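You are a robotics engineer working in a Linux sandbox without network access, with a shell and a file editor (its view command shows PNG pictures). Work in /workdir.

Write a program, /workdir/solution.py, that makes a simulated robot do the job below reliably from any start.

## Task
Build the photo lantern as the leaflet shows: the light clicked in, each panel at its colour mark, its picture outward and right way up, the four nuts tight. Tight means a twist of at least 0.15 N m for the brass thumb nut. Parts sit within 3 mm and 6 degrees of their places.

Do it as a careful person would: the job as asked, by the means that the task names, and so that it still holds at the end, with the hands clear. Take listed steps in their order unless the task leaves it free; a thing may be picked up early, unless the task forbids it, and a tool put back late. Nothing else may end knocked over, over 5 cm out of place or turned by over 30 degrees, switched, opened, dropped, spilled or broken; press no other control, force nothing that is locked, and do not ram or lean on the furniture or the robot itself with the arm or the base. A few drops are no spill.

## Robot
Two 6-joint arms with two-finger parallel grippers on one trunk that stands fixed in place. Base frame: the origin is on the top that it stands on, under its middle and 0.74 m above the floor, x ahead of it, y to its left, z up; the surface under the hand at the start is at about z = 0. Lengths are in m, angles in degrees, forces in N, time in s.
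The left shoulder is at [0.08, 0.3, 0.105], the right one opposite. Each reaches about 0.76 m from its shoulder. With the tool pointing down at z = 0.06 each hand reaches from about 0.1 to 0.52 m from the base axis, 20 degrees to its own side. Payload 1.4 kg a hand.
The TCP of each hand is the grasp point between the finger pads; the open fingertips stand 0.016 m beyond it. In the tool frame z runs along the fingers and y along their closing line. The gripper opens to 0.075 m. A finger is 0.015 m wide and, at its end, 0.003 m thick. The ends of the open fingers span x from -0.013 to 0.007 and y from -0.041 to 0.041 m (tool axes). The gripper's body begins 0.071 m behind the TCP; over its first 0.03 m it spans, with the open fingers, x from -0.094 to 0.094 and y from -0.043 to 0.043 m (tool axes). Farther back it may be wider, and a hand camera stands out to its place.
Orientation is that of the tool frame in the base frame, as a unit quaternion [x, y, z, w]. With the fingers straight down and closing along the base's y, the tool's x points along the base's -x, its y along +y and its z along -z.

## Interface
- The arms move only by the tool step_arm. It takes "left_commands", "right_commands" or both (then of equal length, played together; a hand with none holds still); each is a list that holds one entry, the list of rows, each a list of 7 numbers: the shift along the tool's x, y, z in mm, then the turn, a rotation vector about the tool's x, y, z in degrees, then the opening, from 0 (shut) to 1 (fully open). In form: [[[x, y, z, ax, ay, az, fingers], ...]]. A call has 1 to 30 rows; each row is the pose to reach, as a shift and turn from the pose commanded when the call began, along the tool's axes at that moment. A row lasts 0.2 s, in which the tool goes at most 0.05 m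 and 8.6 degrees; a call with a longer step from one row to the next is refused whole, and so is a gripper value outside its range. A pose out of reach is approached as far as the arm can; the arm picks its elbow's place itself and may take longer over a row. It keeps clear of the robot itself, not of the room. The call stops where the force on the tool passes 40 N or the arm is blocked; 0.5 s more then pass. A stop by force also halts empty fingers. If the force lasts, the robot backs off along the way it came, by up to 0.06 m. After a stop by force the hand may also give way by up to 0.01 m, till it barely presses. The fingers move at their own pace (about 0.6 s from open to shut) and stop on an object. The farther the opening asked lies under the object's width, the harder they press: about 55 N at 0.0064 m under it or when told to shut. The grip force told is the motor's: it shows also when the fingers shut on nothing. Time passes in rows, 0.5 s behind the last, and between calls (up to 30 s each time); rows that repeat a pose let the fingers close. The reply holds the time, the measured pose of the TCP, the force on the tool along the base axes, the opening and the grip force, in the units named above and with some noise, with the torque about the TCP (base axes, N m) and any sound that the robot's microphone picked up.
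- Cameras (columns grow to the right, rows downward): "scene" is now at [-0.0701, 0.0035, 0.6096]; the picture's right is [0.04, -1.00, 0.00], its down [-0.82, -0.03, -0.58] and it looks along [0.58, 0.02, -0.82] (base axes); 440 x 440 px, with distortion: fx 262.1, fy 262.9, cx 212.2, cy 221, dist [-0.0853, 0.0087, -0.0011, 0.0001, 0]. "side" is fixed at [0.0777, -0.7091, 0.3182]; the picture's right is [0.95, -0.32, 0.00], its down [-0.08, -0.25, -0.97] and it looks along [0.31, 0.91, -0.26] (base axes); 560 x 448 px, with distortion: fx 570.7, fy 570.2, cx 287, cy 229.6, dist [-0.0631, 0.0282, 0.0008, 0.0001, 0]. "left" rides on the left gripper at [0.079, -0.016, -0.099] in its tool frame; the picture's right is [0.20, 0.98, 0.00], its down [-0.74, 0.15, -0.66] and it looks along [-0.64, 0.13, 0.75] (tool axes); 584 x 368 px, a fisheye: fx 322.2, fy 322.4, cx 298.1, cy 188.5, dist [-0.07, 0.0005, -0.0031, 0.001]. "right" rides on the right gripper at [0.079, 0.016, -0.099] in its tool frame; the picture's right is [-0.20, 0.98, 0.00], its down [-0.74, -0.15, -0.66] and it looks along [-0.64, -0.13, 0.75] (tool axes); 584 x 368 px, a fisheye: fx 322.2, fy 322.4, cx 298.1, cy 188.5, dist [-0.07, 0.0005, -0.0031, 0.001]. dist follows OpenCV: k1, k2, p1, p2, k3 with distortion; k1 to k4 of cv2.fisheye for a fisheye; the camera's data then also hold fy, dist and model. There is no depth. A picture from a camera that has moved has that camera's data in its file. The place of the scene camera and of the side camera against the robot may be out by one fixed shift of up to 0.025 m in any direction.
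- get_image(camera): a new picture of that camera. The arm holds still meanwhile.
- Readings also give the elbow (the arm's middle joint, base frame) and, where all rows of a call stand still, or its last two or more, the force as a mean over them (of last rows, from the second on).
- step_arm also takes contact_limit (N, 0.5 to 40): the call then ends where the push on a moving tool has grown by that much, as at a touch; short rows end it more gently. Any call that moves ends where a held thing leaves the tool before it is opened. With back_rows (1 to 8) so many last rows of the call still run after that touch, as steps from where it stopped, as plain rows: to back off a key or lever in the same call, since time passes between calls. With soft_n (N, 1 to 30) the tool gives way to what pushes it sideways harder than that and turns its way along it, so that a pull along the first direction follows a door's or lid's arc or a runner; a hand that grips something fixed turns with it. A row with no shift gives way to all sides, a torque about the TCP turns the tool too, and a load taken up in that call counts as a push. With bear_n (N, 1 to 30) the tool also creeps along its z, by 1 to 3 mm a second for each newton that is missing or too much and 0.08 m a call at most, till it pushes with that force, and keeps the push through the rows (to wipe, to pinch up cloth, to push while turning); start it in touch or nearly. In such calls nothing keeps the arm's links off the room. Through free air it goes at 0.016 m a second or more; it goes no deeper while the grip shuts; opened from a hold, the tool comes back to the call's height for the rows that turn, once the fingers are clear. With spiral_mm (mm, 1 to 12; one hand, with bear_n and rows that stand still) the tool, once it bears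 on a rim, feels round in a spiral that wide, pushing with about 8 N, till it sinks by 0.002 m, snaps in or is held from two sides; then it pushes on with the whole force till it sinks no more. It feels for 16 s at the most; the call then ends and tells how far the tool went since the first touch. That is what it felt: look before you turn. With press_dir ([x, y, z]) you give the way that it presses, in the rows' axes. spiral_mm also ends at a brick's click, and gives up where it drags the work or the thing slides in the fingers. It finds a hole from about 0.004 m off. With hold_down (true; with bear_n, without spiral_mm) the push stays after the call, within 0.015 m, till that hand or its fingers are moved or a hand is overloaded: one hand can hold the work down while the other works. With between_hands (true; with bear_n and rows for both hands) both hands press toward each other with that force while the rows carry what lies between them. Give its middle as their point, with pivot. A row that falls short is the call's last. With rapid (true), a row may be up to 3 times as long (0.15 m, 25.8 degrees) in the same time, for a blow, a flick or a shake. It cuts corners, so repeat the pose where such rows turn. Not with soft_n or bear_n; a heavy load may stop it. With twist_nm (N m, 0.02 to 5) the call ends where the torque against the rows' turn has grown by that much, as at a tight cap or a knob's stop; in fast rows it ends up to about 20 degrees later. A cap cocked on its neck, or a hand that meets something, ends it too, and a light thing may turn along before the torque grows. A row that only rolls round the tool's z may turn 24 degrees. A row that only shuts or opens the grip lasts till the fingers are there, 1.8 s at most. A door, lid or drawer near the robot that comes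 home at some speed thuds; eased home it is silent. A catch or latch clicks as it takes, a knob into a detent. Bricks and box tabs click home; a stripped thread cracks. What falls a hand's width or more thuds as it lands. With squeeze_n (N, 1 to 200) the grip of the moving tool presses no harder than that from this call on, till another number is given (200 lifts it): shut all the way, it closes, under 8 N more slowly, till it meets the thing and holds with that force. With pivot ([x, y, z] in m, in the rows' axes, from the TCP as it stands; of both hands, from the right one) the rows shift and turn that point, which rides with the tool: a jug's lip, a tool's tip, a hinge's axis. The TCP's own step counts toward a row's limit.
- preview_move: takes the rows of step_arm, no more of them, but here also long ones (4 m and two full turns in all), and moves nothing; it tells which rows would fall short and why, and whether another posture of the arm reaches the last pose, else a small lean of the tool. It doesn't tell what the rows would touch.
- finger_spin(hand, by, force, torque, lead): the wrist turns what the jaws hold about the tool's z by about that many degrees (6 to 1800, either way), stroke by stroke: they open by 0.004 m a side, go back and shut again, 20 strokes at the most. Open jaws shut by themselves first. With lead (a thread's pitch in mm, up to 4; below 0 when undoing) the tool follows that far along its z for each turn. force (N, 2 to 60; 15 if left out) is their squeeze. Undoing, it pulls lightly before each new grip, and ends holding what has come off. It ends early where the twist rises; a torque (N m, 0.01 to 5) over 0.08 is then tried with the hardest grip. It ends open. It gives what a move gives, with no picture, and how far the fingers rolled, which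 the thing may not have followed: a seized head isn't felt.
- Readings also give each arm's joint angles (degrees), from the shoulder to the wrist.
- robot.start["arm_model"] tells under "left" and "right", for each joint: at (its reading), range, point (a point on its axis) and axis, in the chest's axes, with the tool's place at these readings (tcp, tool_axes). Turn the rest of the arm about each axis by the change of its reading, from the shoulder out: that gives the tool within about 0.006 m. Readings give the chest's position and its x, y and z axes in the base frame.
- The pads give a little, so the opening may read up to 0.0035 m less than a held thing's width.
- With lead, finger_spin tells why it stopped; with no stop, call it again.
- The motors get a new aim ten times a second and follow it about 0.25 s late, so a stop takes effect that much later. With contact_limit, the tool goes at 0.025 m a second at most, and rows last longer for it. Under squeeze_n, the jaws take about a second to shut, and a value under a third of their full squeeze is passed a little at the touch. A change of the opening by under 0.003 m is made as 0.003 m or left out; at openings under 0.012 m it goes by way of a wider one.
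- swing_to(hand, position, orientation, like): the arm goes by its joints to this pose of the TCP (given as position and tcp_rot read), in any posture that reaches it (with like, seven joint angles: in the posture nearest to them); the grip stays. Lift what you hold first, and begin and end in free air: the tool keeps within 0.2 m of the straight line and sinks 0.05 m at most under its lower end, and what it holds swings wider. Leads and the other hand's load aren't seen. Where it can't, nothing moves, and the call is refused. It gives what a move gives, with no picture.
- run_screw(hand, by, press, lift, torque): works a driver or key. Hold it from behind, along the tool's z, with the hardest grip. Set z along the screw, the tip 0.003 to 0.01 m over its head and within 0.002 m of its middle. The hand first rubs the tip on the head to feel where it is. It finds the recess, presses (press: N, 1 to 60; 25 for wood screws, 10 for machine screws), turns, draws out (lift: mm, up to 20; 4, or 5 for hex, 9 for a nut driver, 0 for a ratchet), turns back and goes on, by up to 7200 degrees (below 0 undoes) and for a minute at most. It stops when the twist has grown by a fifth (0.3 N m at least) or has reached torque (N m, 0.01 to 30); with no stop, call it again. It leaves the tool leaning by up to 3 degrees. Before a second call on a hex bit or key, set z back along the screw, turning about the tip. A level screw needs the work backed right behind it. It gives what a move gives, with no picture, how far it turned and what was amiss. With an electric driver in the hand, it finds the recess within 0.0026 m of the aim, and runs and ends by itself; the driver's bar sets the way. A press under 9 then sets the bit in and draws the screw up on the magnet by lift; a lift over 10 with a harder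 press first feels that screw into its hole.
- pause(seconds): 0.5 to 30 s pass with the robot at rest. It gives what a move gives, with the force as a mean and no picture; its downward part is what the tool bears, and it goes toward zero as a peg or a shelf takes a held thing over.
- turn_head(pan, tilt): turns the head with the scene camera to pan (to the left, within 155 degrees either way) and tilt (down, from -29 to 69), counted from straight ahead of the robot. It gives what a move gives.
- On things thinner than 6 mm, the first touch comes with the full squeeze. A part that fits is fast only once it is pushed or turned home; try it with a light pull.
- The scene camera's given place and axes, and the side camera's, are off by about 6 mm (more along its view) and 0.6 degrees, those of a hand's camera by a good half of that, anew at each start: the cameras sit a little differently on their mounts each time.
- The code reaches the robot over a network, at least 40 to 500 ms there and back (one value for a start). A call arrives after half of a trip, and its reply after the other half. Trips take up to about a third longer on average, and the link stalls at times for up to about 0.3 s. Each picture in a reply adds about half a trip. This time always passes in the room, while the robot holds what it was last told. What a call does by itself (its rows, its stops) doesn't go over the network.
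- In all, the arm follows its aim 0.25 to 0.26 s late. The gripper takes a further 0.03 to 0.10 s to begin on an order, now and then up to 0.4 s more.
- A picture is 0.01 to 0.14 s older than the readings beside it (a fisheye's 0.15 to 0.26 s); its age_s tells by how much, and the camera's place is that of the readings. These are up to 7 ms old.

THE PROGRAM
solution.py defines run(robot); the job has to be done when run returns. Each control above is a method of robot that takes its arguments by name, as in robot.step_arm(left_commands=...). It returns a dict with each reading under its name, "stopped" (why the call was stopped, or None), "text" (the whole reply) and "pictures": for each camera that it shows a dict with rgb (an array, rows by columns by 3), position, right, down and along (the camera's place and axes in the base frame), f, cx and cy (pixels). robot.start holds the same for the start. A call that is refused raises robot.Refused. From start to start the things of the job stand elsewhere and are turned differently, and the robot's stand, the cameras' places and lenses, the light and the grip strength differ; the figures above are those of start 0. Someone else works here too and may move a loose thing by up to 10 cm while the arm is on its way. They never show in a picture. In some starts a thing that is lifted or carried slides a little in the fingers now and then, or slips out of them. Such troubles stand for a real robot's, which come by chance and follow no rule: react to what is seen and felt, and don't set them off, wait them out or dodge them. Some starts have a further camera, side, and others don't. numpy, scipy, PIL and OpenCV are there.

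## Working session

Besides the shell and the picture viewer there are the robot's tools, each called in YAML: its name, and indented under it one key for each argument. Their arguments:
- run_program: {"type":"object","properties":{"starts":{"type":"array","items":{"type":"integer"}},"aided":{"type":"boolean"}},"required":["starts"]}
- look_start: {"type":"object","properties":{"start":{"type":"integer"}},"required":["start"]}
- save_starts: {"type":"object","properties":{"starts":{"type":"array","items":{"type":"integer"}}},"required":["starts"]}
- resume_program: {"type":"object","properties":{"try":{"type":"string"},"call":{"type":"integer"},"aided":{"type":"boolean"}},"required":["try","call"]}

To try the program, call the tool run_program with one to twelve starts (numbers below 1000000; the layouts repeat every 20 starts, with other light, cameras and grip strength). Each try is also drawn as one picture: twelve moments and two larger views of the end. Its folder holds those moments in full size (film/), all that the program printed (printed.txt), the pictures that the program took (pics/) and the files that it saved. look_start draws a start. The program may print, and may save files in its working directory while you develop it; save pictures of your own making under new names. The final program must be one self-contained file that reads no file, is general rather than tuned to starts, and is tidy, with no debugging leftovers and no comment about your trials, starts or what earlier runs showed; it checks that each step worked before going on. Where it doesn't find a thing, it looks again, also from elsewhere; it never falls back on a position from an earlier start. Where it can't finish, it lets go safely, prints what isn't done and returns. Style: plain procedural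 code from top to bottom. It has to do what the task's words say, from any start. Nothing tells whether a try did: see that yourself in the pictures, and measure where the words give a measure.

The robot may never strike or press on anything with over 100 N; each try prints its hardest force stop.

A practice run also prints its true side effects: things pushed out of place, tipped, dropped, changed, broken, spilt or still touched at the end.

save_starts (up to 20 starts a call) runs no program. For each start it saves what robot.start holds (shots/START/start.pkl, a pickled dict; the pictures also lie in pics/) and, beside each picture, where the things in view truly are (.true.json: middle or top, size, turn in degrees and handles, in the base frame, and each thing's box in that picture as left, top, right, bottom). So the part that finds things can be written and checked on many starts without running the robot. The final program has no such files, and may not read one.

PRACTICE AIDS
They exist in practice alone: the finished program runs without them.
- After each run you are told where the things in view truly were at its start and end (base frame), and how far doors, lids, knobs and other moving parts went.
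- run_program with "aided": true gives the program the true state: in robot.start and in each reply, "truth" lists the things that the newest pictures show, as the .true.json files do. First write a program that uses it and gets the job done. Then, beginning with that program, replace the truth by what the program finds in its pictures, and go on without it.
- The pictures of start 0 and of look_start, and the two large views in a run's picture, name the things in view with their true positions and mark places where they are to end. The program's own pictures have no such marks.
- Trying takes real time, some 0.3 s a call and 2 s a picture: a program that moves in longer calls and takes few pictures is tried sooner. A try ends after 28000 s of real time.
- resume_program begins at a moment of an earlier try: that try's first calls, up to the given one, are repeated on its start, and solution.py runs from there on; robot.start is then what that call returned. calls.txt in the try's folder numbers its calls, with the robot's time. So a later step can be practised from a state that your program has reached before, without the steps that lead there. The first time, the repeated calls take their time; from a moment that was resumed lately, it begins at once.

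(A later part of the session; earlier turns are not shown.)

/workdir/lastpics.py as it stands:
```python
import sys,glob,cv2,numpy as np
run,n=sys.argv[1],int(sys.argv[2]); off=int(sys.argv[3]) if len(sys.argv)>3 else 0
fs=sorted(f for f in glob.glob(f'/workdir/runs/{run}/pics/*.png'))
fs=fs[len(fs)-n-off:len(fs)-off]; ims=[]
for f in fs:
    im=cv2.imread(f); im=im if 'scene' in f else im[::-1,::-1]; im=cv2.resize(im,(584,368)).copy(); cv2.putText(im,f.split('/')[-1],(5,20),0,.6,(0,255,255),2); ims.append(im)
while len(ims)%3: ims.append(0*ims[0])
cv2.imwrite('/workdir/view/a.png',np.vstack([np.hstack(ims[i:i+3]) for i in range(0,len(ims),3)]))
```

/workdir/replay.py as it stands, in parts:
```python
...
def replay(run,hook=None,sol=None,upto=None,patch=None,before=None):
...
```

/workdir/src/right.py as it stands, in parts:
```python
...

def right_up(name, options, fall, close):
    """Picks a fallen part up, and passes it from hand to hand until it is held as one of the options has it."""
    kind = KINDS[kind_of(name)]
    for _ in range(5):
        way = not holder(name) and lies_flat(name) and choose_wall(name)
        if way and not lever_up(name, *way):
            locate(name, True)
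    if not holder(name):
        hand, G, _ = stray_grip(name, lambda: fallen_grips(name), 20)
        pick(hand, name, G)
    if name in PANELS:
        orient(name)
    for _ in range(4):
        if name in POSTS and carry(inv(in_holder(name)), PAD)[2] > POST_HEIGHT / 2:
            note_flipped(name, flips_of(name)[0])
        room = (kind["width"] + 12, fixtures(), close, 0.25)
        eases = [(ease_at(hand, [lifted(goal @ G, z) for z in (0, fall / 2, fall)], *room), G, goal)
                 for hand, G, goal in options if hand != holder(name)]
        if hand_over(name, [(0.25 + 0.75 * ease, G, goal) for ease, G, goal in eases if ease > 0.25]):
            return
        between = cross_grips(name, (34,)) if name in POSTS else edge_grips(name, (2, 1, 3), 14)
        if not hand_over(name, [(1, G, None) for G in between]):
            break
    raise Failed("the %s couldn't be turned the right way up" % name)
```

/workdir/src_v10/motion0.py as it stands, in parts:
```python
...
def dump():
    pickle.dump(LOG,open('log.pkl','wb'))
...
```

```bash
cd /workdir; for d in runs/036_*; do echo == $d; grep -E "FAILED|RESULT|DROP|LEVER|flat at|pushed|seen|GAP|hand over|bad gap|Error|shove" $d/log.txt | sed -E "s/(\.[0-9]{1})[0-9]+/\1/g; s/ +/ /g" | cut -c1-170; done
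```

```text
== runs/036_start100
[81] RESULT post 1 ok
[115] RESULT post 2 ok
[155] RESULT post 0 ok
[189] RESULT post 3 ok
[218] DROP panel 0 [ -42.0 -114.2 22.9 9.5 -18.6 54.5]
[222] FAILED dropped
[270] FAILED the panel 0 wasn't gripped
[305] LEVER 0.2 None
[305] LEVER 0.2 None
[305] LEVER 0.2 None
[305] LEVER 0.2 None
[305] LEVER 0.2 None
[305] shove panel 0 0.2 None
[305] FAILED no way was found to hold the panel 0
[308] LEVER 0.2 None
[308] LEVER 0.2 None
[308] LEVER 0.2 None
[308] LEVER 0.2 None
[308] LEVER 0.2 None
[308] shove panel 0 0.2 None
[308] FAILED no way was found to hold the panel 0
[311] LEVER 0.2 None
[311] LEVER 0.2 None
[311] LEVER 0.2 None
[311] LEVER 0.2 None
[311] LEVER 0.2 None
[311] shove panel 0 0.2 None
[311] FAILED no way was found to hold the panel 0
[314] LEVER 0.2 None
[314] LEVER 0.2 None
[314] LEVER 0.2 None
[314] LEVER 0.2 None
[314] LEVER 0.2 None
[314] shove panel 0 0.2 None
[314] FAILED no way was found to hold the panel 0
[314] RESULT panel 0 failed no way was found to hold the panel 0
[354] DROP panel 2 [ -10.5 -225.4 24.5 1.8 -20.6 11.5]
[358] FAILED dropped
[403] hand over right 1.0 (array([-28.2, -53.4 , 219.4, -26.2, -37.5, -21.6 ]), array([-0. , 5.4, 77.2 ]))
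[436] pushed [ 0.3 0.7 0.7 -0.2 0.1 -0.0] [0.3 0.3 0.5]
[456] RESULT panel 2 ok
[475] DROP panel 1 [ -20.5 -235.2 26.2 34.1 2.0 -167. ]
[479] FAILED dropped
[533] hand over left 0.4 None
[533] hand over left 1 (array([-46.7, -26.6, 293.7, 174.3, 7.1 , -6.8]), array([-0. , 31.9 , 45.8]))
[552] hand over right 0.4 (array([ -21.0, -56.8, 230.2, 59.7 , -65.9, -144.5]), array([-0. , -6.0, 76.5]))
[590] pushed [-0.6 -0.9 1.5 0.0 -0.2 -0.1] [ 0.4 -0.5 -0.2]
[603] RESULT panel 1 ok
[623] DROP panel 3 [ -4.6 108.1 23.8 -29.5 9.1 142.5]
[627] FAILED dropped
[647] shove panel 3 0.2 None
[647] FAILED no way was found to hold the panel 3
[650] shove panel 3 0.2 None
[650] FAILED no way was found to hold the panel 3
[653] shove panel 3 0.2 None
[653] FAILED no way was found to hold the panel 3
[656] LEVER 0.2 None
[656] LEVER 0.2 None
[656] LEVER 0.2 None
[656] LEVER 0.2 None
[656] LEVER 0.2 None
[656] shove panel 3 0.2 None
[656] FAILED no way was found to hold the panel 3
[659] shove panel 3 0.2 None
[659] FAILED no way was found to hold the panel 3
[659] RESULT panel 3 failed no way was found to hold the panel 3
== runs/036_start101
[81] RESULT post 1 ok
[121] RESULT post 2 ok
[159] RESULT post 0 ok
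[196] RESULT post 3 ok
[227] DROP panel 0 [-64.4 193.0 23.8 20.7 -12.1 118.7]
[231] FAILED dropped
[253] LEVER 0.2 None
[253] LEVER 0.2 None
[253] LEVER 0.2 None
[253] LEVER 0.2 None
[253] LEVER 0.2 None
[253] shove panel 0 0.2 None
[253] FAILED no way was found to hold the panel 0
[256] LEVER 0.2 None
[256] LEVER 0.2 None
[256] LEVER 0.2 None
[256] LEVER 0.2 None
[256] LEVER 0.2 None
[256] shove panel 0 0.2 None
[256] FAILED no way was found to hold the panel 0
[259] LEVER 0.2 None
[259] LEVER 0.2 None
[259] LEVER 0.2 None
[259] LEVER 0.2 None
[259] LEVER 0.2 None
[259] shove panel 0 0.2 None
[259] FAILED no way was found to hold the panel 0
[262] LEVER 0.2 None
[262] LEVER 0.2 None
[262] LEVER 0.2 None
[262] LEVER 0.2 None
[262] LEVER 0.2 None
[262] shove panel 0 0.2 None
[262] FAILED no way was found to hold the panel 0
[265] LEVER 0.2 None
[265] LEVER 0.2 None
[265] LEVER 0.2 None
[265] LEVER 0.2 None
[265] LEVER 0.2 None
[265] shove panel 0 0.2 None
[265] FAILED no way was found to hold the panel 0
[265] RESULT panel 0 failed no way was found to hold the panel 0
[299] DROP panel 2 [ 61.0 -124.8 111.6 0.0 -0.2 6.3]
[303] FAILED dropped
[335] shove panel 2 0.2 None
[335] FAILED no way was found to hold the panel 2
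[339] shove panel 2 0.2 None
[339] FAILED no way was found to hold the panel 2
[343] shove panel 2 0.2 None
[361] hand over right 0.4 (array([ 36.1, -38.2 , 225.9, -9.0, -55.9 , -8.2]), array([-0. , 6.5 , 75.9]))
[399] pushed [ 0.4 1.1 0.8 -0.0 -0.0 0.0] [ 0. -0.8 0.1]
[417] RESULT panel 2 ok
[434] DROP panel 1 [ -17.2 -145.1 24.9 32.1 4.4 -161.5 ]
[438] FAILED dropped
[489] hand over right 1.0 (array([ 36.9, -49.4, 235.8, -91.5, 34.9 , 136.2]), array([-0. , -5.4, 77.2 ]))
[525] pushed [-0.4 -1.5 0.6 -0.0 -0.1 -0.3] [-1.3 -1.3 -0.4]
[538] RESULT panel 1 ok
[556] DROP panel 3 [ 121.5 -253.7 148.6 -28.2 -5.9 177.5]
[560] FAILED dropped
[601] FAILED the panel 3 wasn't gripped
[604] LEVER 0.2 None
[604] LEVER 0.2 None
[604] LEVER 0.2 None
[604] LEVER 0.2 None
[604] LEVER 0.2 None
[622] FAILED the panel 3 wasn't gripped
[628] LEVER 0.2 None
[628] LEVER 0.2 None
[628] LEVER 0.2 None
[628] LEVER 0.2 None
[628] LEVER 0.2 None
[648] FAILED the panel 3 wasn't gripped
[652] shove panel 3 0.2 None
[671] FAILED the panel 3 wasn't gripped
[676] shove panel 3 0.2 None
[686] FAILED the panel 3 wasn't gripped
[686] RESULT panel 3 failed the panel 3 wasn't gripped
== runs/036_start102
[77] RESULT post 1 ok
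[120] RESULT post 2 ok
[161] RESULT post 0 ok
[201] RESULT post 3 ok
[231] DROP panel 0 [ -52.2 -260.9 24.6 -16.2 16.9 87.7]
[235] FAILED dropped
[258] LEVER 0.6 ('left', array([ 22., -260.]), (1, 8))
[258] flat at [ -51.6 -208.3 11.3] 89.2
[267] pushed [-44.7 18.1 0. ] [-37.4 -0.3 0.5 ] [ 0.5 -1.2 0.3]
[269] seen [0. 0. 0. 0. 0. 0.]
[271] LEVERED False
[304] LEVER 0.6 ('left', array([ 22., -260.]), (1, 8))
[304] flat at [ -42.0 -207.6 11.2] 1.8
[313] pushed [-35.4 16.3 0. ] [-38.1 -0.4 0.5 ] [ 0.9 -1.3 0.9]
[315] seen [0. 0. 0. 0. 0. 0.]
[317] LEVERED False
[353] LEVER 0.6 ('right', array([ 22., -260.]), (-1, 16))
[353] flat at [ -28.9 -208. 11.3] 6.8
[362] pushed [-20.2 17.9 0. ] [-0.9 -6.4 0.8] [-6.9 0.1 2.6]
[364] seen [-0.8 25.2 -1.4 -1.4 -0.3 1.7]
[369] GAP 1.9
[370] LEVERED True
[415] hand over right 0.5 (array([ -49.8, -123.2, 246.6, -34.3 , 99.5, 106.7]), array([-0. , 5.4, 77.2 ]))
[454] pushed [ 0. -1.0 2.4 -0.0 -0.1 0.0] [ 0.6 -0.5 0.7]
[468] RESULT panel 0 ok
[498] DROP panel 2 [ -67. -230.7 25.0 12.8 17.1 -75.1]
[502] FAILED dropped
[539] FAILED the panel 2 wasn't gripped
[563] hand over right 0.4 None
[563] hand over right 1 (array([-55.9, -37.0, 241.2, 37.1, 82.0, -91.7]), array([-0. , 2. , 6.5]))
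[588] hand over left 1.0 (array([-61.4, -37.6, 254.5, 49.4, 91.2, -65.8]), array([-0. , -6.0, 76.5]))
[631] pushed [ 0.8 -1.6 -1.1 -0.2 -0.0 -0.1] [1. 0.6 0.6]
[651] RESULT panel 2 ok
[675] DROP panel 1 [ -15.4 -161.3 23.3 26.1 4.0 -161.8]
[679] FAILED dropped
[721] FAILED the right arm was stopped: stopped in row 3 (right hand): the force on the tool passed its limit at 40 N (the readings are from after the stop); the commande
[755] LEVER 0.7 ('left', array([ 22., -152.]), (1, 8))
[755] flat at [ -40.7 -162.6 11.3] 14.8
[764] pushed [-27.4 -13.8 0. ] [-3.7 2.5 0.5 ] [-5.5 -0.2 0.4]
[766] seen [0. 0. 0. 0. 0. 0.]
[771] GAP 0.0
[773] LEVERED False
[779] LEVER 0.2 None
[779] LEVER 0.2 None
[779] LEVER 0.2 None
[779] LEVER 0.2 None
[779] shove panel 1 0.2 None
[779] FAILED no way was found to hold the panel 1
[783] LEVER 0.9 ('left', array([ 22., -152.]), (1, 8))
[783] flat at [ -21.9 -148.2 11.2] 0.3
[792] pushed [-10.7 -0.4 0. ] [-3.6 -0.1 0.5 ] [-5.8 1.8 -0.5]
[794] seen [ 3.2 2.1 -1.0 0.0 -0.1 0.4]
[799] GAP 0.0
[801] LEVERED False
[807] LEVER 0.8 ('right', array([ 22., -152.]), (-1, 16))
[807] flat at [ -22.6 -147.6 11.2] 89.9
[816] pushed [-11.0 0.0 0. ] [-2.4 2.1 0.5 ] [-7.3 -1.5 0.6]
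[818] seen [ 2.6 -2.9 -0.8 -0.4 -0.4 -0.3]
[823] GAP 0.0
[825] LEVERED False
[829] LEVER 0.7 ('left', array([ 22., -152.]), (1, 8))
[829] flat at [ -23.3 -150.8 11.3] 1.8
[838] pushed [-11.8 -1.6 0. ] [-3.7 1.3 0.5 ] [-6.5 -0.9 0.8]
[840] seen [ 3.8 2.7 -0.4 -0.2 -0.7 0.5]
[845] GAP 0.0
[847] LEVERED False
[853] LEVER 0.7 ('right', array([ -0. , -67.9]), (1, 8))
[853] flat at [ -23.5 -144.9 11.3] 89.8
[861] pushed [ 0.1 -52.9 0. ] [10.3 1.1 0.5 ] [ -0.3 -10.3 2.3]
[862] seen [-1.0 -9.3 -0.0 0.2 0.1 2.5]
[864] LEVERED False
[868] LEVER 0.2 None
[868] shove panel 1 0.2 None
[868] FAILED no way was found to hold the panel 1
[872] LEVER 0.2 None
[872] LEVER 0.2 None
[872] LEVER 0.2 None
[872] LEVER 0.2 None
[872] LEVER 0.2 None
[872] shove panel 1 0.2 None
[872] FAILED no way was found to hold the panel 1
[876] LEVER 0.2 None
[876] LEVER 0.2 None
[876] LEVER 0.2 None
[876] LEVER 0.2 None
[876] LEVER 0.2 None
[876] shove panel 1 0.2 None
[876] FAILED no way was found to hold the panel 1
[876] RESULT panel 1 failed no way was found to hold the panel 1
[897] DROP panel 3 [ -85.5 -117.8 24.5 -31.4 -1.7 -172.5]
[901] FAILED dropped
[951] hand over right 1.0 (array([ -69.3, -117.9, 254.0, -98.8, -29.8, -66.7]), array([-0. , -5.4, 77.2 ]))
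[986] pushed [ 0.7 0.9 1.3 -0.1 -0.1 0.3 ] [ 0.6 -0.2 -0.2]
[1001] RESULT panel 3 ok
== runs/036_start104
[77] RESULT post 1 ok
[112] RESULT post 2 ok
[150] RESULT post 0 ok
[188] RESULT post 3 ok
[206] DROP panel 0 [ -47. -122.4 24.8 22.6 -7.6 137.9]
[210] FAILED dropped
[230] shove panel 0 0.2 None
[230] FAILED no way was found to hold the panel 0
[233] shove panel 0 0.2 None
[233] FAILED no way was found to hold the panel 0
[236] shove panel 0 0.2 None
[236] FAILED no way was found to hold the panel 0
[239] shove panel 0 0.2 None
[239] FAILED no way was found to hold the panel 0
[242] shove panel 0 0.2 None
[242] FAILED no way was found to hold the panel 0
[242] RESULT panel 0 failed no way was found to hold the panel 0
[277] DROP panel 2 [ -23.5 -225.2 24.5 -2.5 -19.6 -13.8]
[281] FAILED dropped
[324] hand over right 0.4 None
[324] hand over right 1 (array([-59.2, 60.5, 266.5, 107.1 , -49.5, 49.1]), array([-0. , 2. , 6.5]))
[341] hand over left 1.0 (array([-62.7, 62.5 , 254.5, 49.4, 91.2, -65.8]), array([-0. , -6.0, 76.5]))
[380] pushed [ 0.0 -0.0 1.5 0.3 -0.4 0.0] [-0.5 -0.9 -0.2]
[400] RESULT panel 2 ok
[423] DROP panel 1 [ -38.8 -248.4 24.9 -22.8 -16.6 -105.6]
[427] FAILED dropped
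[459] FAILED the panel 1 wasn't gripped
[465] LEVER 0.7 ('right', array([ 22., -260.]), (-1, 8))
[465] flat at [ -20.3 -213.7 14.9] 71.3
[474] pushed [-11.1 32.9 0. ] [-0.4 -9.0 0.5 ] [-7.1 2.2 -0.1]
[476] seen [ 1.7 1.2 -2.3 -3.3 -1.5 -0.5]
[481] GAP 2.2
[482] LEVERED True
[514] hand over right 0.4 None
[514] hand over right 1 (array([-93.2, 14.1, 251.7, -13.1, 91.2, 0.6]), array([-0. , 31.9 , 45.8]))
[534] hand over left 0.4 (array([-15.5, 31.5, 225.2, 13.0, -53.8, 7.2]), array([-0. , -5.4, 77.2 ]))
[568] pushed [-2.0 2.1 0.9 0.1 0.1 0.2] [ 0.7 0.6 -0.1]
[579] RESULT panel 1 ok
[598] DROP panel 3 [ -60.2 -194.5 22.4 15.3 -12.5 96.8]
[602] FAILED dropped
[633] FAILED the panel 3 wasn't gripped
[665] LEVER 0.2 None
[665] LEVER 0.2 None
[665] LEVER 0.2 None
[665] LEVER 0.2 None
[665] LEVER 0.2 None
[665] shove panel 3 0.2 None
[665] FAILED no way was found to hold the panel 3
[669] LEVER 0.2 None
[669] LEVER 0.2 None
[669] LEVER 0.2 None
[669] LEVER 0.2 None
[669] LEVER 0.2 None
[669] shove panel 3 0.2 None
[669] FAILED no way was found to hold the panel 3
[673] LEVER 0.2 None
[673] LEVER 0.2 None
[673] LEVER 0.2 None
[673] LEVER 0.2 None
[673] LEVER 0.2 None
[673] shove panel 3 0.2 None
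[673] FAILED no way was found to hold the panel 3
[677] LEVER 0.2 None
[677] LEVER 0.2 None
[677] LEVER 0.2 None
[677] LEVER 0.2 None
[677] LEVER 0.2 None
[677] shove panel 3 0.2 None
[677] FAILED no way was found to hold the panel 3
[677] RESULT panel 3 failed no way was found to hold the panel 3
```

```bash
cd /workdir && cat replay.py | head -60; cat dumpat.py | head -40; cat t95.py; sed -n 330,480p src/hold.py
```

```text
"""replay(run_dir, hook=None, sol=None, upto=None): runs the run's solution.py (or sol) against the recorded replies. returns globals"""
import sys,pickle,numpy as np,os
class End(BaseException):pass
def load(run):
    f=open(run+'/log.pkl','rb');st=pickle.load(f);calls=[]
    if isinstance(st,tuple):return st
    while True:
        try:calls.append(pickle.load(f))
        except Exception:return st,calls
def replay(run,hook=None,sol=None,upto=None,patch=None,before=None):
    run=os.path.abspath(run);g={};f=sol or run+'/solution.py';exec(compile(open(f).read(),f,'exec'),g)
    st,calls=load(run)
    os.makedirs('/tmp/replay',exist_ok=True);g['DBG']['logfile']='/tmp/replay/log.txt';open('/tmp/replay/log.txt','w')
    g['DBG']['hook']=(lambda *a:hook(g,*a)) if hook else (lambda *a:None)
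    class R:
        start=st;Refused=ValueError;i=0
        def __getattr__(s,k):
            def call(**kw):
                if R.i>=len(calls) or (upto and R.i+g['DBG'].get('first',0)>=upto):raise End()
                if before:before(g,R.i+g['DBG'].get('first',0),k,kw)
                c=calls[R.i];R.i+=1
                if c[0]!=k:print('replay diverges at',R.i,k,c[0]);raise End()
                return c[2]
            return call
    if patch:patch(g)
    cwd=os.getcwd();os.chdir('/tmp/replay')
    rec=g['Recorder'](R());g['link']['robot']=rec
    try:g['main'](rec)
    except End:pass
    finally:os.chdir(cwd)
    return g
"""dumpat.py run call: replays a try up to the first failure at or after that call and keeps the state for a resume"""
import sys
from replay import *
run,at=sys.argv[1],int(sys.argv[2]); keep={}
def patch(g):
    old,rp=g['regroup'],g['read_panels']
    def read(): keep['panels']=rp(); return keep['panels']
    def rg(name):
        if g['DBG']['n']<at: return old(name)
        pickle.dump(dict(faces=g['faces'],loose=g['loose'],arms=g['arms'],belief=g['belief'],things=g['things'],link={k:v for k,v in g['link'].items() if k!='robot'},n=g['DBG']['n'],name=name,panels=keep['panels'],tried=g['tried'],start=g['link']['robot'].start),open('/workdir/resume.pkl','wb')); print('resume at',g['DBG']['n'],name); raise End()
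    g['regroup'],g['read_panels']=rg,read
replay('runs/'+run,patch=patch)
import sys,time
src=open('/workdir/fake.py').read(); exec(src[:src.index("r=R();g['run']")])
r=R(); g['link']['robot']=r; globals().update({k:v for k,v in g.items() if k not in('pick','press','R')})
find_kit(r); read_panels()
for k,(x,y) in enumerate(RODS): put(POSTS[k],pose((x,y,FLOOR)),np.ones(6)*.1)
for n,p in (('roof',(-60,250,10)),('nut 0',(-129,-100,0)),('nut 1',(-129,-228,0)),('nut 2',(-56,-272,10))): put_loose(n,pose(p))
name=PANELS[2]
import copy; keep=copy.deepcopy((arms,belief,things,r.T,r.q,r.a))
for x,y,yaw in [(-23,-112,90),(-40,-122,0),(-35,125,10),(-50,-140,30),(-40,-190,10),(-60,-170,50),(115,0,20),(0,130,40),(-70,-110,40),(-50,150,0),(-112,0,0),(-165,0,10),(0,-375,30),(-70,100,45),(115,-75,0),(-165,-160,0)]:
    c=copy.deepcopy(keep); [(d.clear(),d.update(e)) for d,e in zip((arms,belief,things,r.T,r.q,r.a),c)]; tried.clear(); open('log.txt','w')
    put_loose(name,resting(name,turn(yaw)@rot((0,90,0)),np.array([x,y,ground_at('panel',x,y)]))); t=time.time()
    try: way=choose_wall(name); res=way and lever_up(name,*way)
    except Failed as e: res='FAILED %s'%e
    print(x,y,yaw,lies_flat(name),res,[l.strip()[4:80] for l in open('log.txt') if 'LEVER' in l],len(fallen_grips(name)),round(time.time()-t))
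    """The places on the mat, on a hand's own side and if possible near it, with the most room round them."""
    around = all_but(fixtures(), name, "board", *BOUNDS)
    size = things[name]["shape"]["radius"]
    found = []
    for xs, ys in (((-55, -25, -80), (185, 150, 220, 255, 285)), ((10, 115), (120, 290, 60, 0, 205))):
        spots = [np.array([x, y * SIDE_OF[hand], MAT_TOP]) for x in xs for y in ys]
        room = [min(65, *(distance(carry(inv(T), [spot + (0, 0, 10)]), shape) - size for shape, T in around))
                for spot in spots]
        found += [spots[k] for k in np.argsort(-np.array(room), kind="stable") if room[k] > 12 - size / 5]
    return found[:3]


def tipping_grips(name, change):
    """Ways to take a round part and set it on a free spot with its top tipped upward by change.

    A hand leans farthest both ways when it faces well aside of its arm, so that is how the part is set down."""
    start, kind = place_of(name), KINDS[kind_of(name)]
    options = []
    for hand in nearest_hands(start[:3, 3]):
        if 25 < tilt_of(start) < 155:
            yaws = [(heading(way * start[:3, 2]), way) for way in (-1, 1)]
        else:
            yaws = [(yaw, way) for yaw in bearing(hand, start[:3, 3]) + ASIDE for way in ((-1, 1) if change else (1,))]
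        for spot, (yaw, way) in product(free_spots(name, hand), yaws):
            for last in [8 + way * 44] if change > 45 else (22, 10, 32, 0, -12, 42, 54, -26):
                first, point = last - way * change, np.array([0, 0, kind["grip"]])
                R = start[:3, :3].T @ facing(yaw, first)
                for lean in (first, last):
                    up = R @ facing(0, lean)[2]
                    point += up * max(13.3 + lean / 40 - point @ up + (kind["shape"]["points"] @ up).min(), 0)
                options += [(hand, pose(point, R) @ pose(-PAD),
                             resting(name, facing(bearing(hand, spot) + off, last) @ R.T, spot))
                            for off in (65, -65, 80, -80) + (30, -30) * (change <= 45)]
    return options


def put_down(name, goals=()):
    """Sets the held part on the mat, at a goal or else just as it is held, lets go, and looks how it lies."""
    spots = free_spots(name, holder(name))
    for goal in [*goals, *(resting(name, place_of(name)[:3, :3], spot) for spot in spots)]:
        with suppress(Failed):
            touch_down(name, goal)
            break
    else:
        raise Failed("the %s couldn't be set down" % name)
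    let_go(name, (2, 2, 1, 1, 1, 1), KINDS[kind_of(name)]["rise"], 14)
    middle = carry(place_of(name), things[name]["shape"]["centre"])
    yaw = heading(place_of(name)[:3, 2 if 25 < tilt_of(goal) < 155 else 0])
    if not inspect(name, ways_to_lie(kind_of(name), *middle[:2], yaw)):
        raise Failed("the %s isn't where it was set down" % name)


def shove(name):
    """Pushes a part out into the open with the shut fingers, and finds it again; False if there is no way to."""
    start, shape, around = place_of(name), things[name]["shape"], fixtures()
    others = {key: part for key, part in around.items() if key != name}
    middle, points = carry(start, shape["centre"]), carry(start, shape["points"])
    aims = [aim for aim in middle + np.outer((-3, 1, 5), (0, 0, 1)) if room_at([aim + (0, 0, 2)], name) < 0]
    best = (0.2, None)
    for way in [turn(yaw)[:, 0] for yaw in range(0, 360, 20)]:
        swept = [points + way * far + (x, y, 3) for far in (10, 25, 45) for x, y in ring(0, 0, far / 4, 6)]
        if min(room_at(np.vstack(swept), key) for key in others) < 0:
            continue
        for aim, hand, lean, aside in product(aims, nearest_hands(middle), (15, 35, 50), (0, 40, -40, 80, -80)):
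            back = next(far for far in range(0, 100, 2) if room_at([aim - way * far], name) > 7)
            T = pose(aim - way * back, facing(bearing(hand, aim) + aside, lean)) @ pose(-TIP)
            stops = [lifted(T, 35), T, pose(way * 35) @ T]
            score = ease_at(hand, stops[:2], 0, around, (name,), best[0]) if best[0] < 1 else 0
            if score > best[0]:
                score = min(score, ease_at(hand, stops[2:], 0, others, (), best[0]))
                best = max(best, (score, (hand, inv(start) @ stops)), key=lambda pair: pair[0])
    log("shove", name, best[0], best[1] and (best[1][0], (start @ best[1][1])[1:, :3, 3]))  #DBG
    if best[1] is None:
        return False
    hand, stops = best[1]
    rest(other(hand), 40)
    travel(hand, start @ stops[0], 0)
    if not observe([hand], name, doubt=doubt_of(name, KINDS[kind_of(name)]["doubt"])):
        raise Failed("the %s wasn't where it had been" % name)
    for T in place_of(name) @ stops:
        glide(hand, T, 4)
    del things[name]
    draw_off(hand, 50)
    locate(name, False)
    return True


def stray_grip(name, options, fall):
    """Chooses among the options() for a part that lies astray; while none of them is good, it is pushed clear."""
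    for _ in range(2):
        with suppress(Failed):
            return choose_grip(name, options(), fall, GROUND, 0.45)
        if not shove(name):
            break
    return choose_grip(name, options(), fall, GROUND)


def set_aside(name):
    """Tips a part upward by up to a quarter turn, or else lays it where it can be taken better."""
    tilt = tilt_of(place_of(name))
    try:
        changes_of_tilt = [tilt - 90 * (tilt > 135) - short for short in (6, 14) if tilt > 25]
        options = [option for change in changes_of_tilt for option in tipping_grips(name, change)]
        hand, G, goal = choose_grip(name, options, 25, GROUND, 0.65)
    except Failed:
        hand, G, goal = stray_grip(name, lambda: tipping_grips(name, 0), 25)
    things[name].pop("goal", None)
    pick(hand, name, G)
    put_down(name, [goal @ pose(R=turn(rvec(G @ in_holder(name))[2]))])


def take(name, grips_for, fall, close):
    """Picks a part up, unless it is held so already, with one of the grips (hand, grip, goal) for the way it stands.

    One that has fallen over or stands out of reach is first set aside."""
    if holder(name):
        if "goal" in things[name]:
            return
        put_down(name)
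    for attempt in range(6):
        start = place_of(name)
        try:
            least = 0.7 if name in NUTS and not attempt else 0.25
            hand, G, goal = choose_grip(name, grips_for(start) if tilt_of(start) < 25 else [], fall, close, least)
        except Failed:
            set_aside(name)
            continue
        things[name]["goal"] = goal
        return pick(hand, name, G)
    raise Failed("the %s couldn't be stood upright" % name)
```

```bash
cd /workdir && cat src/job.py src/fallen.py; cat src/dbg.py
```

```text
# ---------------------------------------------------------------- the job

def regroup(name):
    """After a failure: a part that has left the fingers may be at either end of its way, or else anywhere."""
    if not holder(name):
        return
    try:
        check_hold(name)
        loosen(name, doubt_of(name, SLIDE / 3))
    except Failed:
        log("LOST", name)  #DBG
        spot, thing = place_of(name)[:2, 3], things[name]
        ends = [T for T in (thing["start"], thing.get("goal")) if T is not None and np.hypot(*(spot - T[:2, 3])) < 15]
        if ends:
            put_loose(name, pose((*spot, ends[0][2, 3]), ends[0]))
        else:
            del things[name]


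def place(name, goal, fit, again):
    """Fits a part at its goal, unless it is there already, and checks it."""
    def done():
        seen = sits(name, goal, 3.5 if name in NUTS else 2.0)
        return link["snapped"] if name == "light" else seen

    if not done():
        if not again and name not in loose:
            link["before"] = (survey(name)[0], place_of(name))
        elif not holder(name):
            locate(name, again)
        fit(name, goal)
        if not done():
            raise Failed("the %s doesn't sit in its place" % name)
    if name in loose:
        loose.remove(name)


def insist(name, goal, fit):
    """Does a step, and tries again after a failure."""
    tried.clear()
    misled.clear()
    for attempt in range(6):
        try:
            place(name, goal, fit, attempt > 0)
            return tighten(name, goal[:2, 3]) if name in NUTS else None
        except Failed:
            import sys; log("FAILED", sys.exc_info()[1])  #DBG
            regroup(name)
            if attempt == 5:
                raise


def leaflet(panels):
    """The steps in their order: the words for each, its part, the part's goal on the base, and how it is done."""
    steps = [("the light", "light", pose((0, 0, LIGHT_SEAT)), fit_light)]
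    for n, (k, rod) in enumerate(((1, 3), (2, 0), (0, 2), (3, 1))):
        steps.append(("post %d" % (n + 1), POSTS[k], pose((*RODS[rod], FLOOR)), fit_post))
    for colour in ("blue", "green", "yellow", "red"):
        goal = pose(R=turn(SIDES[colour])) @ pose((45, 0, BASE_TOP))
        steps.append(("the %s panel" % colour, panels.get(colour), goal, fit_panel))
    steps.append(("the roof", "roof", pose((0, 0, POST_TOP)), fit_roof))
    for n, rod in enumerate(RODS[[0, 3, 1, 2]]):
        steps.append(("nut %d" % (n + 1), NUTS[n], pose((*rod, ROOF_TOP + 3)), set_nut))
    return steps


def stand_down():
    """Sets down what is still held, opens the fingers and parks both arms, as far as that can be done."""
    for hand in HANDS:
        for name in load_of(hand):
            spots = free_spots(name, hand) + free_spots(name, other(hand))
            for goal in [*(resting(name, place_of(name)[:3, :3], spot) for spot in spots), things[name]["start"]]:
                with suppress(Failed):
                    touch_down(name, goal)
                    break
            with suppress(Failed):
                let_go(name, np.full(6, 5.0), 60, 14)
    for hand in HANDS:
        with suppress(Failed):
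            set_jaws(hand, max(arms[hand]["jaws"], arms[hand]["gap"] + 10))
            rest(hand)


def run(robot):
    steps = leaflet({})
    try:
        find_kit(robot)
        checkpoint("kit")  #DBG
        loose.extend(["light", "roof", *NUTS])
        steps = leaflet(read_panels())
        steps = dev_steps(steps)  #DBG
        while steps:
            insist(*steps[0][1:])
            checkpoint(steps[0][1].replace(" ", ""))  #DBG
            steps.pop(0)
        print("The lantern is built.")
    except Exception as trouble:
        import traceback; log(traceback.format_exc())  #DBG
        print("Stopped: %s. Not done: %s." % (trouble, ", ".join(step[0] for step in steps)))
        log("GAVE UP", trouble)  #DBG
    if "base" in things:
        stand_down()


# ---------------------------------------------------------------- finding a fallen post or panel

def changes(pic, before):
    """How surely each pixel of the head camera's picture differs from an earlier one, from 0 to 1."""
    now, then = (cv2.GaussianBlur(np.sqrt(each["rgb"].astype(np.float32)), (0, 0), 0.7) for each in (pic, before))
    step = np.linalg.norm(now - then, axis=2)
    sure = np.clip(step / (2 * np.median(step) + 0.2) - 1, 0, 1)
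    return cv2.GaussianBlur(cv2.morphologyEx(sure, cv2.MORPH_CLOSE, np.ones((3, 3))), (0, 0), 1)


def covered(pic, parts):
    """The pixels of a picture that these (shape, pose in the camera) parts cover."""
    rows, columns = pic["rgb"].shape[:2]
    pixels = np.stack(np.meshgrid(np.arange(0.5, columns, 2), np.arange(0.5, rows, 2)), -1)
    mask = hidden(rays(pic, pixels) * 2000, parts, margin=2.5).reshape(pixels.shape[:2])
    return cv2.resize(mask.astype(np.float32), (columns, rows))


def carried(poses, points):
    """The places of some points of a body in each of many poses."""
    poses = poses.astype(np.float32)
    return points.astype(np.float32) @ poses[:, :3, :3].transpose(0, 2, 1) + poses[:, None, :3, 3]


def pixels_of(pic, T, poses, points):
    return project(pic, carried(T @ poses, points))


def at_pixels(images, uv, *index):
    column, row = np.moveaxis(np.clip(uv + 0.5, 0, np.array(images.shape[:-3:-1]) - 1).astype(int), -1, 0)
    return images[(*index, row, column)]


def edge_score(pic, T, free, shape, poses, blur):
    """How well the edges on the faces that a body turns to the camera match a picture, in each of many poses."""
    E = shape["edges"][:: len(shape["edges"]) // 130 + 1]
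    outward = unit(np.cross(E[:, 3:6], E[:, 6:9]))
    outward *= np.sign(((E[:, :3] - shape["centre"]) * outward).sum(1))[:, None]
    ways = unit(np.linalg.inv(T @ poses)[:, :3, 3] - shape["centre"])
    uv = pixels_of(pic, T, poses, E[:, :3])
    along = pixels_of(pic, T, poses, E[:, :3] + E[:, 3:6]) - uv
    way = np.round(np.arctan2(-along[..., 0], along[..., 1]) * 8 / np.pi).astype(int) % 8
    found = at_pixels(edge_maps(pic, blur) * free, uv, way) * blur ** 0.7
    dark = E[:, 9] < 0
    light = cv2.GaussianBlur(np.log(colours(pic)[..., 0] + 0.01), (0, 0), blur * 0.6)
    outside, inside = (at_pixels(light, pixels_of(pic, T, poses, E[dark, :3] + E[dark, 6:9] * k)) for k in (-3, 2.3))
    found[:, dark] = np.tanh((outside - inside) * 2 * blur) * 0.5 * at_pixels(free, uv[:, dark])
    weight = np.maximum(ways @ outward.T, 0) * np.linalg.norm(along, axis=2)
    return (found * weight).sum(1) / weight.sum(1)


def stirred(poses, centre, shift, spin, chance):
    """Poses, each moved and turned about its centre by chance."""
    moves = np.tile(np.eye(4), (len(poses), 1, 1))
    sizes = chance.uniform(0.3, 1.3, (len(poses), 1))
    moves[:, :3, :3] = Rotation.from_rotvec(chance.normal(0, spin, (len(poses), 3)) * sizes, degrees=True).as_matrix()
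    moves[:, :3, 3] = centre - moves[:, :3, :3] @ centre + chance.normal(0, shift, (len(poses), 3)) * sizes
    return poses @ moves


def best_apart(poses, scores, shape, apart, n):
    """The n best poses of a box, of which no two have all their corners within so many mm."""
    order = np.argsort(-scores)[:1500]
    corners = np.array([(*corner, z) for corner in rect(0, 0, 1, 1) for z in (0, 1)]) * shape["points"].max(0)
    corners = carried(poses[order], corners)
    kept = []
    while len(order) and len(kept) < n:
        kept.append(order[0])
        far = np.linalg.norm(corners[:, :, None] - corners[0], axis=3).min(2).max(1) > apart
        order, corners = order[far], corners[far]
    return poses[kept]


def fallen_poses(kind, gate, ways, views):
    """The poses that fit all views' edges best, for a part on some rays of the first view and within its gate."""
    shape, chance, n = KINDS[kind]["shape"], np.random.default_rng(0), 40000
    pic, T, _ = views[0]
    centre, eye = shape["centre"], inv(T)[:3, 3]
    inner = centre + chance.uniform(-0.95, 0.95, (40, 3)) * (shape["points"].max(0) - centre)
    outer = shape["points"][:: len(shape["points"]) // 40 + 1]

    def misfit(poses):
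        x, y, z = carried(poses, outer).T
        gap = (z - ground_at(kind, x, y, -3)).min(0)
        outside = 0.85 - at_pixels(gate, pixels_of(pic, T, poses, inner)).mean(1)
        return 0.5 * np.maximum(outside, 0) + 0.02 * np.maximum(-gap - 1.5, 0) + 0.002 * np.maximum(gap, 0)

    slopes = np.where(chance.random(n) < 0.7, np.abs(chance.normal(0, 16, n)), chance.uniform(0, 95, n))
    angles = np.c_[chance.uniform(0, 360, n), 90 - slopes, chance.uniform(0, 360, n)]
    poses = np.tile(np.eye(4), (n, 1, 1))
    poses[:, :3, :3] = Rotation.from_euler("ZYZ" if kind == "post" else "ZYX", angles, degrees=True).as_matrix()
    heights = chance.choice([0, 10, 10, 10, 18, 25, 32], n) - carried(poses, outer - centre)[..., 2].min(1)
    ways = ways[chance.integers(len(ways), size=n)]
    poses[:, :3, 3] = eye + ways * ((heights - eye[2]) / ways[:, 2])[:, None] - poses[:, :3, :3] @ centre
    best = poses = poses[np.argsort(misfit(poses))[:8000]]
    for blur, shift, spin, keep in ((3, 5, 7, 120), (3, 4, 7, 80), (2, 3, 5, 60), (1.5, 2, 4, 40), (1, 1.5, 3, 30),
                                    (1, 3, 0, 12)):
        scores = sum(edge_score(*view, shape, poses, blur) for view in views) / len(views) - misfit(poses)
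        best = best_apart(poses, scores, shape, 2 + shift, keep)
        poses = np.vstack([best, stirred(np.repeat(best, 5000 // keep, 0), centre, shift, spin, chance)])
    log("   fallen", len(views), scores.max().round(2), carry(best[0], centre), round(tilt_of(best[0])))  #DBG
    return best


def settled(name, T):
    """The pose in which a post or a panel lies flat on the ground, if T is close to that, and else T."""
    shape = KINDS[kind_of(name)]["shape"]
    k = np.abs(T[2, :2]).argmax()
    x, y, _ = carry(T, shape["centre"])
    R = swing(T[:3, k] * np.sign(T[2, k]), (0, 0, 1)) @ T[:3, :3]
    flat = resting(name, R, np.array([x, y, ground_at(kind_of(name), x, y)]))
    core = shape["points"] * (0, name in PANELS, 1)
    return flat if np.abs(carry(flat, core) - carry(T, core))[:, 2].max() < 6 else T


def find_fallen(name):
    """Finds a post or a panel by what has changed since its step began, as the head's camera shows it."""
    kind = kind_of(name)
    shape = KINDS[kind]["shape"]
    things.pop(name, None)
    pic, T, _ = survey(name)
    before, start = link["before"]

    def view_of(pic, T):
        parts = blockers_for(pic["hand"]) if "hand" in pic else known_in(T)
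        return pic, T, 1 - covered(pic, all_but(parts, "board", "base"))

    scene, old_place = view_of(pic, T), covered(pic, [(shape, T @ start)])
    changed = np.minimum(changes(pic, before), 1 - old_place)
    gate = np.maximum(changed, 0.65 * np.maximum(old_place, 1 - scene[2]))
    rows, columns = np.nonzero(gate > 0.6)
    ways, eye = rays(pic, np.c_[columns, rows]) @ T[:3, :3], inv(T)[:3, 3]
    spots = eye + ways * (30 - eye[2]) / ways[:, 2:]
    unexplained = (changed[rows, columns] > 0.8) & (np.abs(spots[:, 0] + 30) < 230) & (np.abs(spots[:, 1]) < 420)
    for _ in range(4):
        if unexplained.sum() > 15:
            target = carry(fallen_poses(kind, gate, ways[unexplained], [scene])[0], shape["centre"])
        else:
            target = carry(start, shape["centre"])
        off = np.linalg.norm(spots - target, axis=1)
        things.pop(name, None)
        views = [scene]
        for hand, aside in [(hand, aside) for aside in (0, 45, -45) for hand in nearest_hands(target)]:
            view = view_from(hand, target, aside) if len(views) < 4 else None
            views += [view_of(*view)] if view else []
        poses = [settled(name, guess) for guess in fallen_poses(kind, gate, ways[off < off.min() + 65], views)]
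        if inspect(name, [*poses, start], 0.6):
            return True
        if unexplained.sum() <= 15:
            break
        unexplained &= off > off.min() + 50
    return False


def locate(name, again):
    """Finds a part that isn't where it belongs: where it last was, or else anywhere."""
    stayed = again and name in things
    if stayed and things[name].get("fallen"):
        stayed = inspect(name, [settled(name, place_of(name))], 0.7)
    elif stayed:
        T = place_of(name)
        stayed = inspect(name, [lifted(T, height) for height in (0, 4, 8, 13)], 0.7)
        if not stayed:
            misled.append(np.r_[carry(T, (0, 0, 10))[:2], heading(T[:3, 0]), 0])
    if not stayed and not (find_loose if kind_of(name) in LOOKS else find_fallen)(name):
        things.pop(name, None)
        raise Failed("the %s wasn't found" % name)
    if kind_of(name) not in LOOKS:
        elsewhere = not stayed and np.abs(difference(place_of(name), link["before"][1])).max() > 20
        things[name]["fallen"] = things[name].get("fallen") or elsewhere or tilt_of(place_of(name)) > 12



import pickle, os, time
np.set_printoptions(suppress=True, linewidth=220, precision=2)
DBG = {"n": 0, "last": None, "truth": None, "time": 0}
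def log(*a):
    with open(DBG.get("logfile", "log.txt"), "a") as f: print(f"[{DBG['n']+DBG.get('first',0)}]", *a, file=f)
def log_reply(hand, reply):
    extra = [l for l in reply["text"].split("\n") if l and not l.startswith(("time", "left_", "right_", "chest", "head", "left joints", "right joints"))]
    if extra: log("   TEXT", extra)
def log_pic(pic):
    pic["n"] = DBG["n"] + DBG.get("first", 0)
def log_sight(name, views, z, L, share, count, good):
    if not DBG.get("mute"): log("   sight", "".join(v[0]["hand"][0] for v in views), name, "ok" if good else "BAD", f"{share:.2f} {count} z2={z@z:.1f}", (L @ z)[:6].round(1))
    for view in views:
        if "hook" in DBG: DBG["hook"](view[0], name, view, z, good)
def truth(word):
    return [o for o in DBG["truth"] or link["robot"].start.get("truth", []) if word in o["name"]]
def nut_truth():
    return [(o['centre'][2], o.get('yaw'), o.get('tilt')) for o in truth('nut') if o['centre'][2] > .09] + [(o['centre'][:2], o['yaw']) for o in truth('lantern base')]
def log_stroke(hand, n):
    A, r = arms[hand], DBG["last"]
    u = np.linalg.solve(jacobian(hand, A["q"], PAD), (0, 0, 0, 0, 0, 1.0)); lag = A["aim"] - A["sag"] - A["q"]
    log("   stroke", n, "tz", A["torque"][2], "work %.2f" % (lag * STIFFNESS @ u), "lag6 %.2f" % lag[5], "F", A["force"], r[hand + "_gripper_force"], "gap %.1f" % A["gap"], [o.get('yaw') for o in truth('nut') if o['centre'][2] > .09])
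def after_tight(*a): pass
def dev_steps(steps): return steps
class Recorder:
    def __init__(s, robot):
        s.r = robot; s.start = robot.start; s.Refused = robot.Refused
        if "hook" not in DBG: pickle.dump(dict(robot.start), open("log.pkl", "wb"))
    def __getattr__(s, k):
        def call(**kw):
            r = getattr(s.r, k)(**kw); DBG["n"] += 1
            if "time" in r: DBG["last"] = r; DBG["time"] = r["time"]
            if r.get("truth"): DBG["truth"] = r["truth"]
            if "hook" not in DBG:
                with open("log.pkl", "ab") as f: pickle.dump((k, kw, r), f)
            return r
        return call
def checkpoint(tag):
    log("CHECKPOINT", tag, "t", DBG["time"], "cpu %.0f" % time.process_time(), time.strftime("%H:%M"))
    if "hook" in DBG: return
    pickle.dump(dict(faces=faces, loose=loose, arms=arms, belief=belief, things=things, link={k: v for k, v in link.items() if k not in ("robot", "reply")}, n=DBG["n"] + DBG.get("first", 0)), open(f"cp_{tag}.pkl", "wb"))
def restore(robot, path):
    c = pickle.load(open(path, "rb")); arms.update(c["arms"]); belief.update(c["belief"]); things.update(c["things"]); link.update(c["link"]); loose[:] = c.get("loose", []); faces.update(c.get("faces", {})); link["robot"] = robot; DBG["first"] = c["n"]
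main = run
def run(robot):
    rec = Recorder(robot); link["robot"] = rec
    try: main(rec); log("FINISHED", DBG["time"])
    except BaseException as e:
        import traceback; log(traceback.format_exc()); print("ENDED", repr(e)[:200])
```

```bash
cd /workdir && cat > t96.py <<'E'
import sys,copy
from replay import *
run=sys.argv[1]; out={}
def patch(g):
    old=g['right_up']
    def ru(name,*a):
        n=g['DBG']['n']
        out[n]=copy.deepcopy(dict(name=name,arms=g['arms'],belief=g['belief'],things=g['things'],loose=g['loose'],link={k:v for k,v in g['link'].items() if k not in('robot','reply','before')},truth=g['DBG']['truth']))
        pickle.dump(out,open('/workdir/dumps/ru_%s.pkl'%run,'wb'))
        return old(name,*a)
    g['right_up']=ru
replay('runs/'+run,patch=patch)
print(run,list(out))
E
export OMP_NUM_THREADS=1; (for s in 100 102; do timeout 1500 python3 t96.py 036_start$s; done > /tmp/a.txt 2>&1 &) ; (for s in 101 104; do timeout 1500 python3 t96.py 036_start$s; done > /tmp/b.txt 2>&1 &) ; python3 lastpics.py 036_start100 1 >/dev/null 2>&1; cat pv.py | head -20; sleep 1; cat src/plan.py | head -150
```

```text
"""pv.py run:n,n,n run:n ... : the first pictures at or after these calls, tiled"""
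import sys,glob,cv2,numpy as np,os,replay
ims=[]
for a in sys.argv[1:]:
    run,ns=a.split(':')
    st,calls=replay.load(sorted(glob.glob('runs/'+run+'*'),key=len)[0])
    for n in ns.split(','):
        for i in range(int(n)-1,len(calls)):
            ps=calls[i][2].get('pictures') if isinstance(calls[i][2],dict) else None
            if ps: break
        cam,p=list(ps.items())[0]; im=np.ascontiguousarray(p['rgb'][...,::-1])
        im=cv2.resize(im[40:317],(584,368)) if cam=='scene' else im[::-1,::-1].copy()
        cv2.putText(im,f'{run} {i+1} {cam}',(5,20),0,.6,(0,255,255),2); ims.append(im)
while len(ims)%3: ims.append(0*ims[0])
cv2.imwrite('/workdir/view/a.png',np.vstack([np.hstack(ims[i:i+3]) for i in range(0,len(ims),3)]))
# ---------------------------------------------------------------- reach, clearance and routes

def facing(yaw, lean=0.0, spin=0.0):
    """Fingers leaning from straight down toward the bearing yaw, then turned by spin about themselves."""
    return turn(yaw) @ rot((0, -lean, 0)) @ turn(spin) @ rot((0, 180, 0))


def lifted(T, height):
    return pose((0, 0, height)) @ T


def foot_of(hand):
    return carry(from_robot(), arms[hand]["points"][0])


def bearing(hand, point):
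    """Bearing of a point of the kit's frame from an arm's foot."""
    return heading(np.array(point[:2]) - foot_of(hand)[:2])


def nearest_hands(point):
    return sorted(HANDS, key=lambda hand: np.linalg.norm(foot_of(hand)[:2] - point[:2]))


def reach(hand, T, near=None):
    """Joint readings that put the tool at T, and their margin to the joints' ends."""
    plain = inv(from_robot()) @ T
    if near is None:
        ahead = heading(carry(plain, (-44, 0, -170)) - arms[hand]["points"][0])
        spin = wrap(np.degrees(np.arctan2(-plain[0, 1], plain[1, 1])) - ahead)
        guess = (-SIDE_OF[hand] * ahead, 15, 85, 60, 90, SIDE_OF[hand] * spin)
        near, margin = solve(hand, lambda q: chain(hand, q)[0], plain, guess)
        if margin < -12:
            return near, margin
    return solve(hand, lambda q: tool_at(hand, q), T, near)


def need(hand, T, near=None):
    q, margin = reach(hand, T, arms[hand]["goal"] if near is None else near)
    if margin < 0:
        raise Failed("a pose is out of the %s arm's reach" % hand)
    return q


def obstacles(hand, later=()):
    """All that an arm can run into: by name the things that it doesn't hold, by number the other arm's parts.

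    The other arm counts where it is and in its later postures."""
    parts = {name: (thing["shape"], place_of(name)) for name, thing in things.items() if thing["hand"] != hand}
    arm = arms[other(hand)]
    parts.update(enumerate(part for q in (arm["q"], *later) for part in arm_parts(other(hand), q, arm["jaws"])))
    return parts


def fixtures():
    """The things that no hand holds."""
    return {name: (thing["shape"], place_of(name)) for name, thing in things.items() if not thing["hand"]}


def distance(points, shape):
    return min((points @ planes[:, :3].T + planes[:, 3]).max(1).min() for planes in shape["solids"])


def room_at(points, name):
    """How far points of the kit's frame stay from a thing."""
    return distance(carry(inv(place_of(name)), points), things[name]["shape"])


def clearance(hand, q, gap, around, close=(), load=True):
    """How far the arm and its load stay from the obstacles, up to 30 mm; those it works on count as 7 mm farther."""
    moving = arm_parts(hand, q, gap)
    moving += [(thing["shape"], moving[0][1] @ in_holder(name))
               for name, thing in things.items() if load and thing["hand"] == hand]
    carried = np.arange(len(moving)) >= 8
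    centres = np.array([carry(T, shape["centre"]) for shape, T in moving])
    radii = np.array([shape["radius"] for shape, _ in moving])
    upper_arm = carry(from_robot(), np.linspace(*chain(hand, q)[1][1:3], 8))
    least = min(30, distance(carry(inv(moving[0][1]), upper_arm), CAMERAS[hand]) - 36)
    for name, (shape, T) in around.items():
        back = inv(T)
        extra = 7 if name in close else 0 if isinstance(name, str) else -30 if shape is JOINT else -12
        local = carry(back, centres)
        bounds = np.min([(local @ planes[:, :3].T + planes[:, 3]).max(1) for planes in shape["solids"]], 0) - radii
        extra += 30 * ((name == "robot") & carried)
        for k in np.nonzero(bounds + extra < least)[0]:
            part, between = moving[k][0], back @ moving[k][1]
            least = min(least, extra[k] + distance(carry(between, part["points"]), shape),
                        extra[k] + distance(carry(inv(between), shape["points"]), part))
    return least


def joint_path(hand, q0, q1):
    ends = difference(chain(hand, q1)[0], chain(hand, q0)[0])
    n = int(max(np.linalg.norm(ends[:3]) / 26, np.linalg.norm(ends[3:]) / 6.5, np.abs(q1 - q0).max() / 6)) + 1
    return list(np.linspace(q0, q1, n + 1)[1:])


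def straight_path(hand, T, step=12.0, start=None):
    q = arms[hand]["goal"] if start is None else start
    T0 = tool_at(hand, q)
    way = difference(T, T0)
    n = int(max(np.linalg.norm(way[:3]) / step, np.linalg.norm(way[3:]) / 6)) + 1
    path = []
    for k in range(1, n + 1):
        q = need(hand, pose(T0[:3, 3] + way[:3] * k / n, rot(way[3:] * k / n) @ T0[:3, :3]), q)
        path.append(q)
    return path


def glide(hand, T, step=12.0, jaws=None):
    """To T in a straight line, by so many mm a row."""
    follow(hand, straight_path(hand, T, step), jaws)


def rest_joints(hand):
    foot = foot_of(hand)
    return reach(hand, pose((foot[0] + 235, foot[1], 250), facing(0, 28)))[0]


def raised(hand, q):
    """Postures above q and back toward the arm's foot, leaning as far forward as the wrist needs for their height."""
    T = tool_at(hand, q)
    ahead = turn(bearing(hand, T[:3, 3]))
    found = []
    for back, height in ((0, 30), (0, 75), (0, 130), (50, 40), (90, 110)):
        for lean in (0, 10, 22, 36):
            R = ahead @ rot((0, -lean, 0)) @ ahead.T @ T[:3, :3]
            above, margin = reach(hand, pose(T[:3, 3] + ahead @ (-back, 0, height), R), q)
            if margin > 1:
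                found.append(above)
                break
    return found


def draw_off(hand, rise, jaws=None):
    """Lifts a hand straight up; it leans forward where the wrist needs that."""
    T = tool(hand)
    ahead = turn(bearing(hand, T[:3, 3]))
    path = [arms[hand]["goal"]]
    lean = 0.0
    for height in np.linspace(0, rise, int(rise / 8) + 2)[1:]:
        for lean in lean + np.arange(5) * 2.0:
            R = ahead @ rot((0, -lean, 0)) @ ahead.T @ T[:3, :3]
            q, margin = reach(hand, pose(T[:3, 3] + (0, 0, height), R), path[-1])
            if margin > 0.5:
                path.append(q)
                break
    follow(hand, path[1:] or path, jaws)
```

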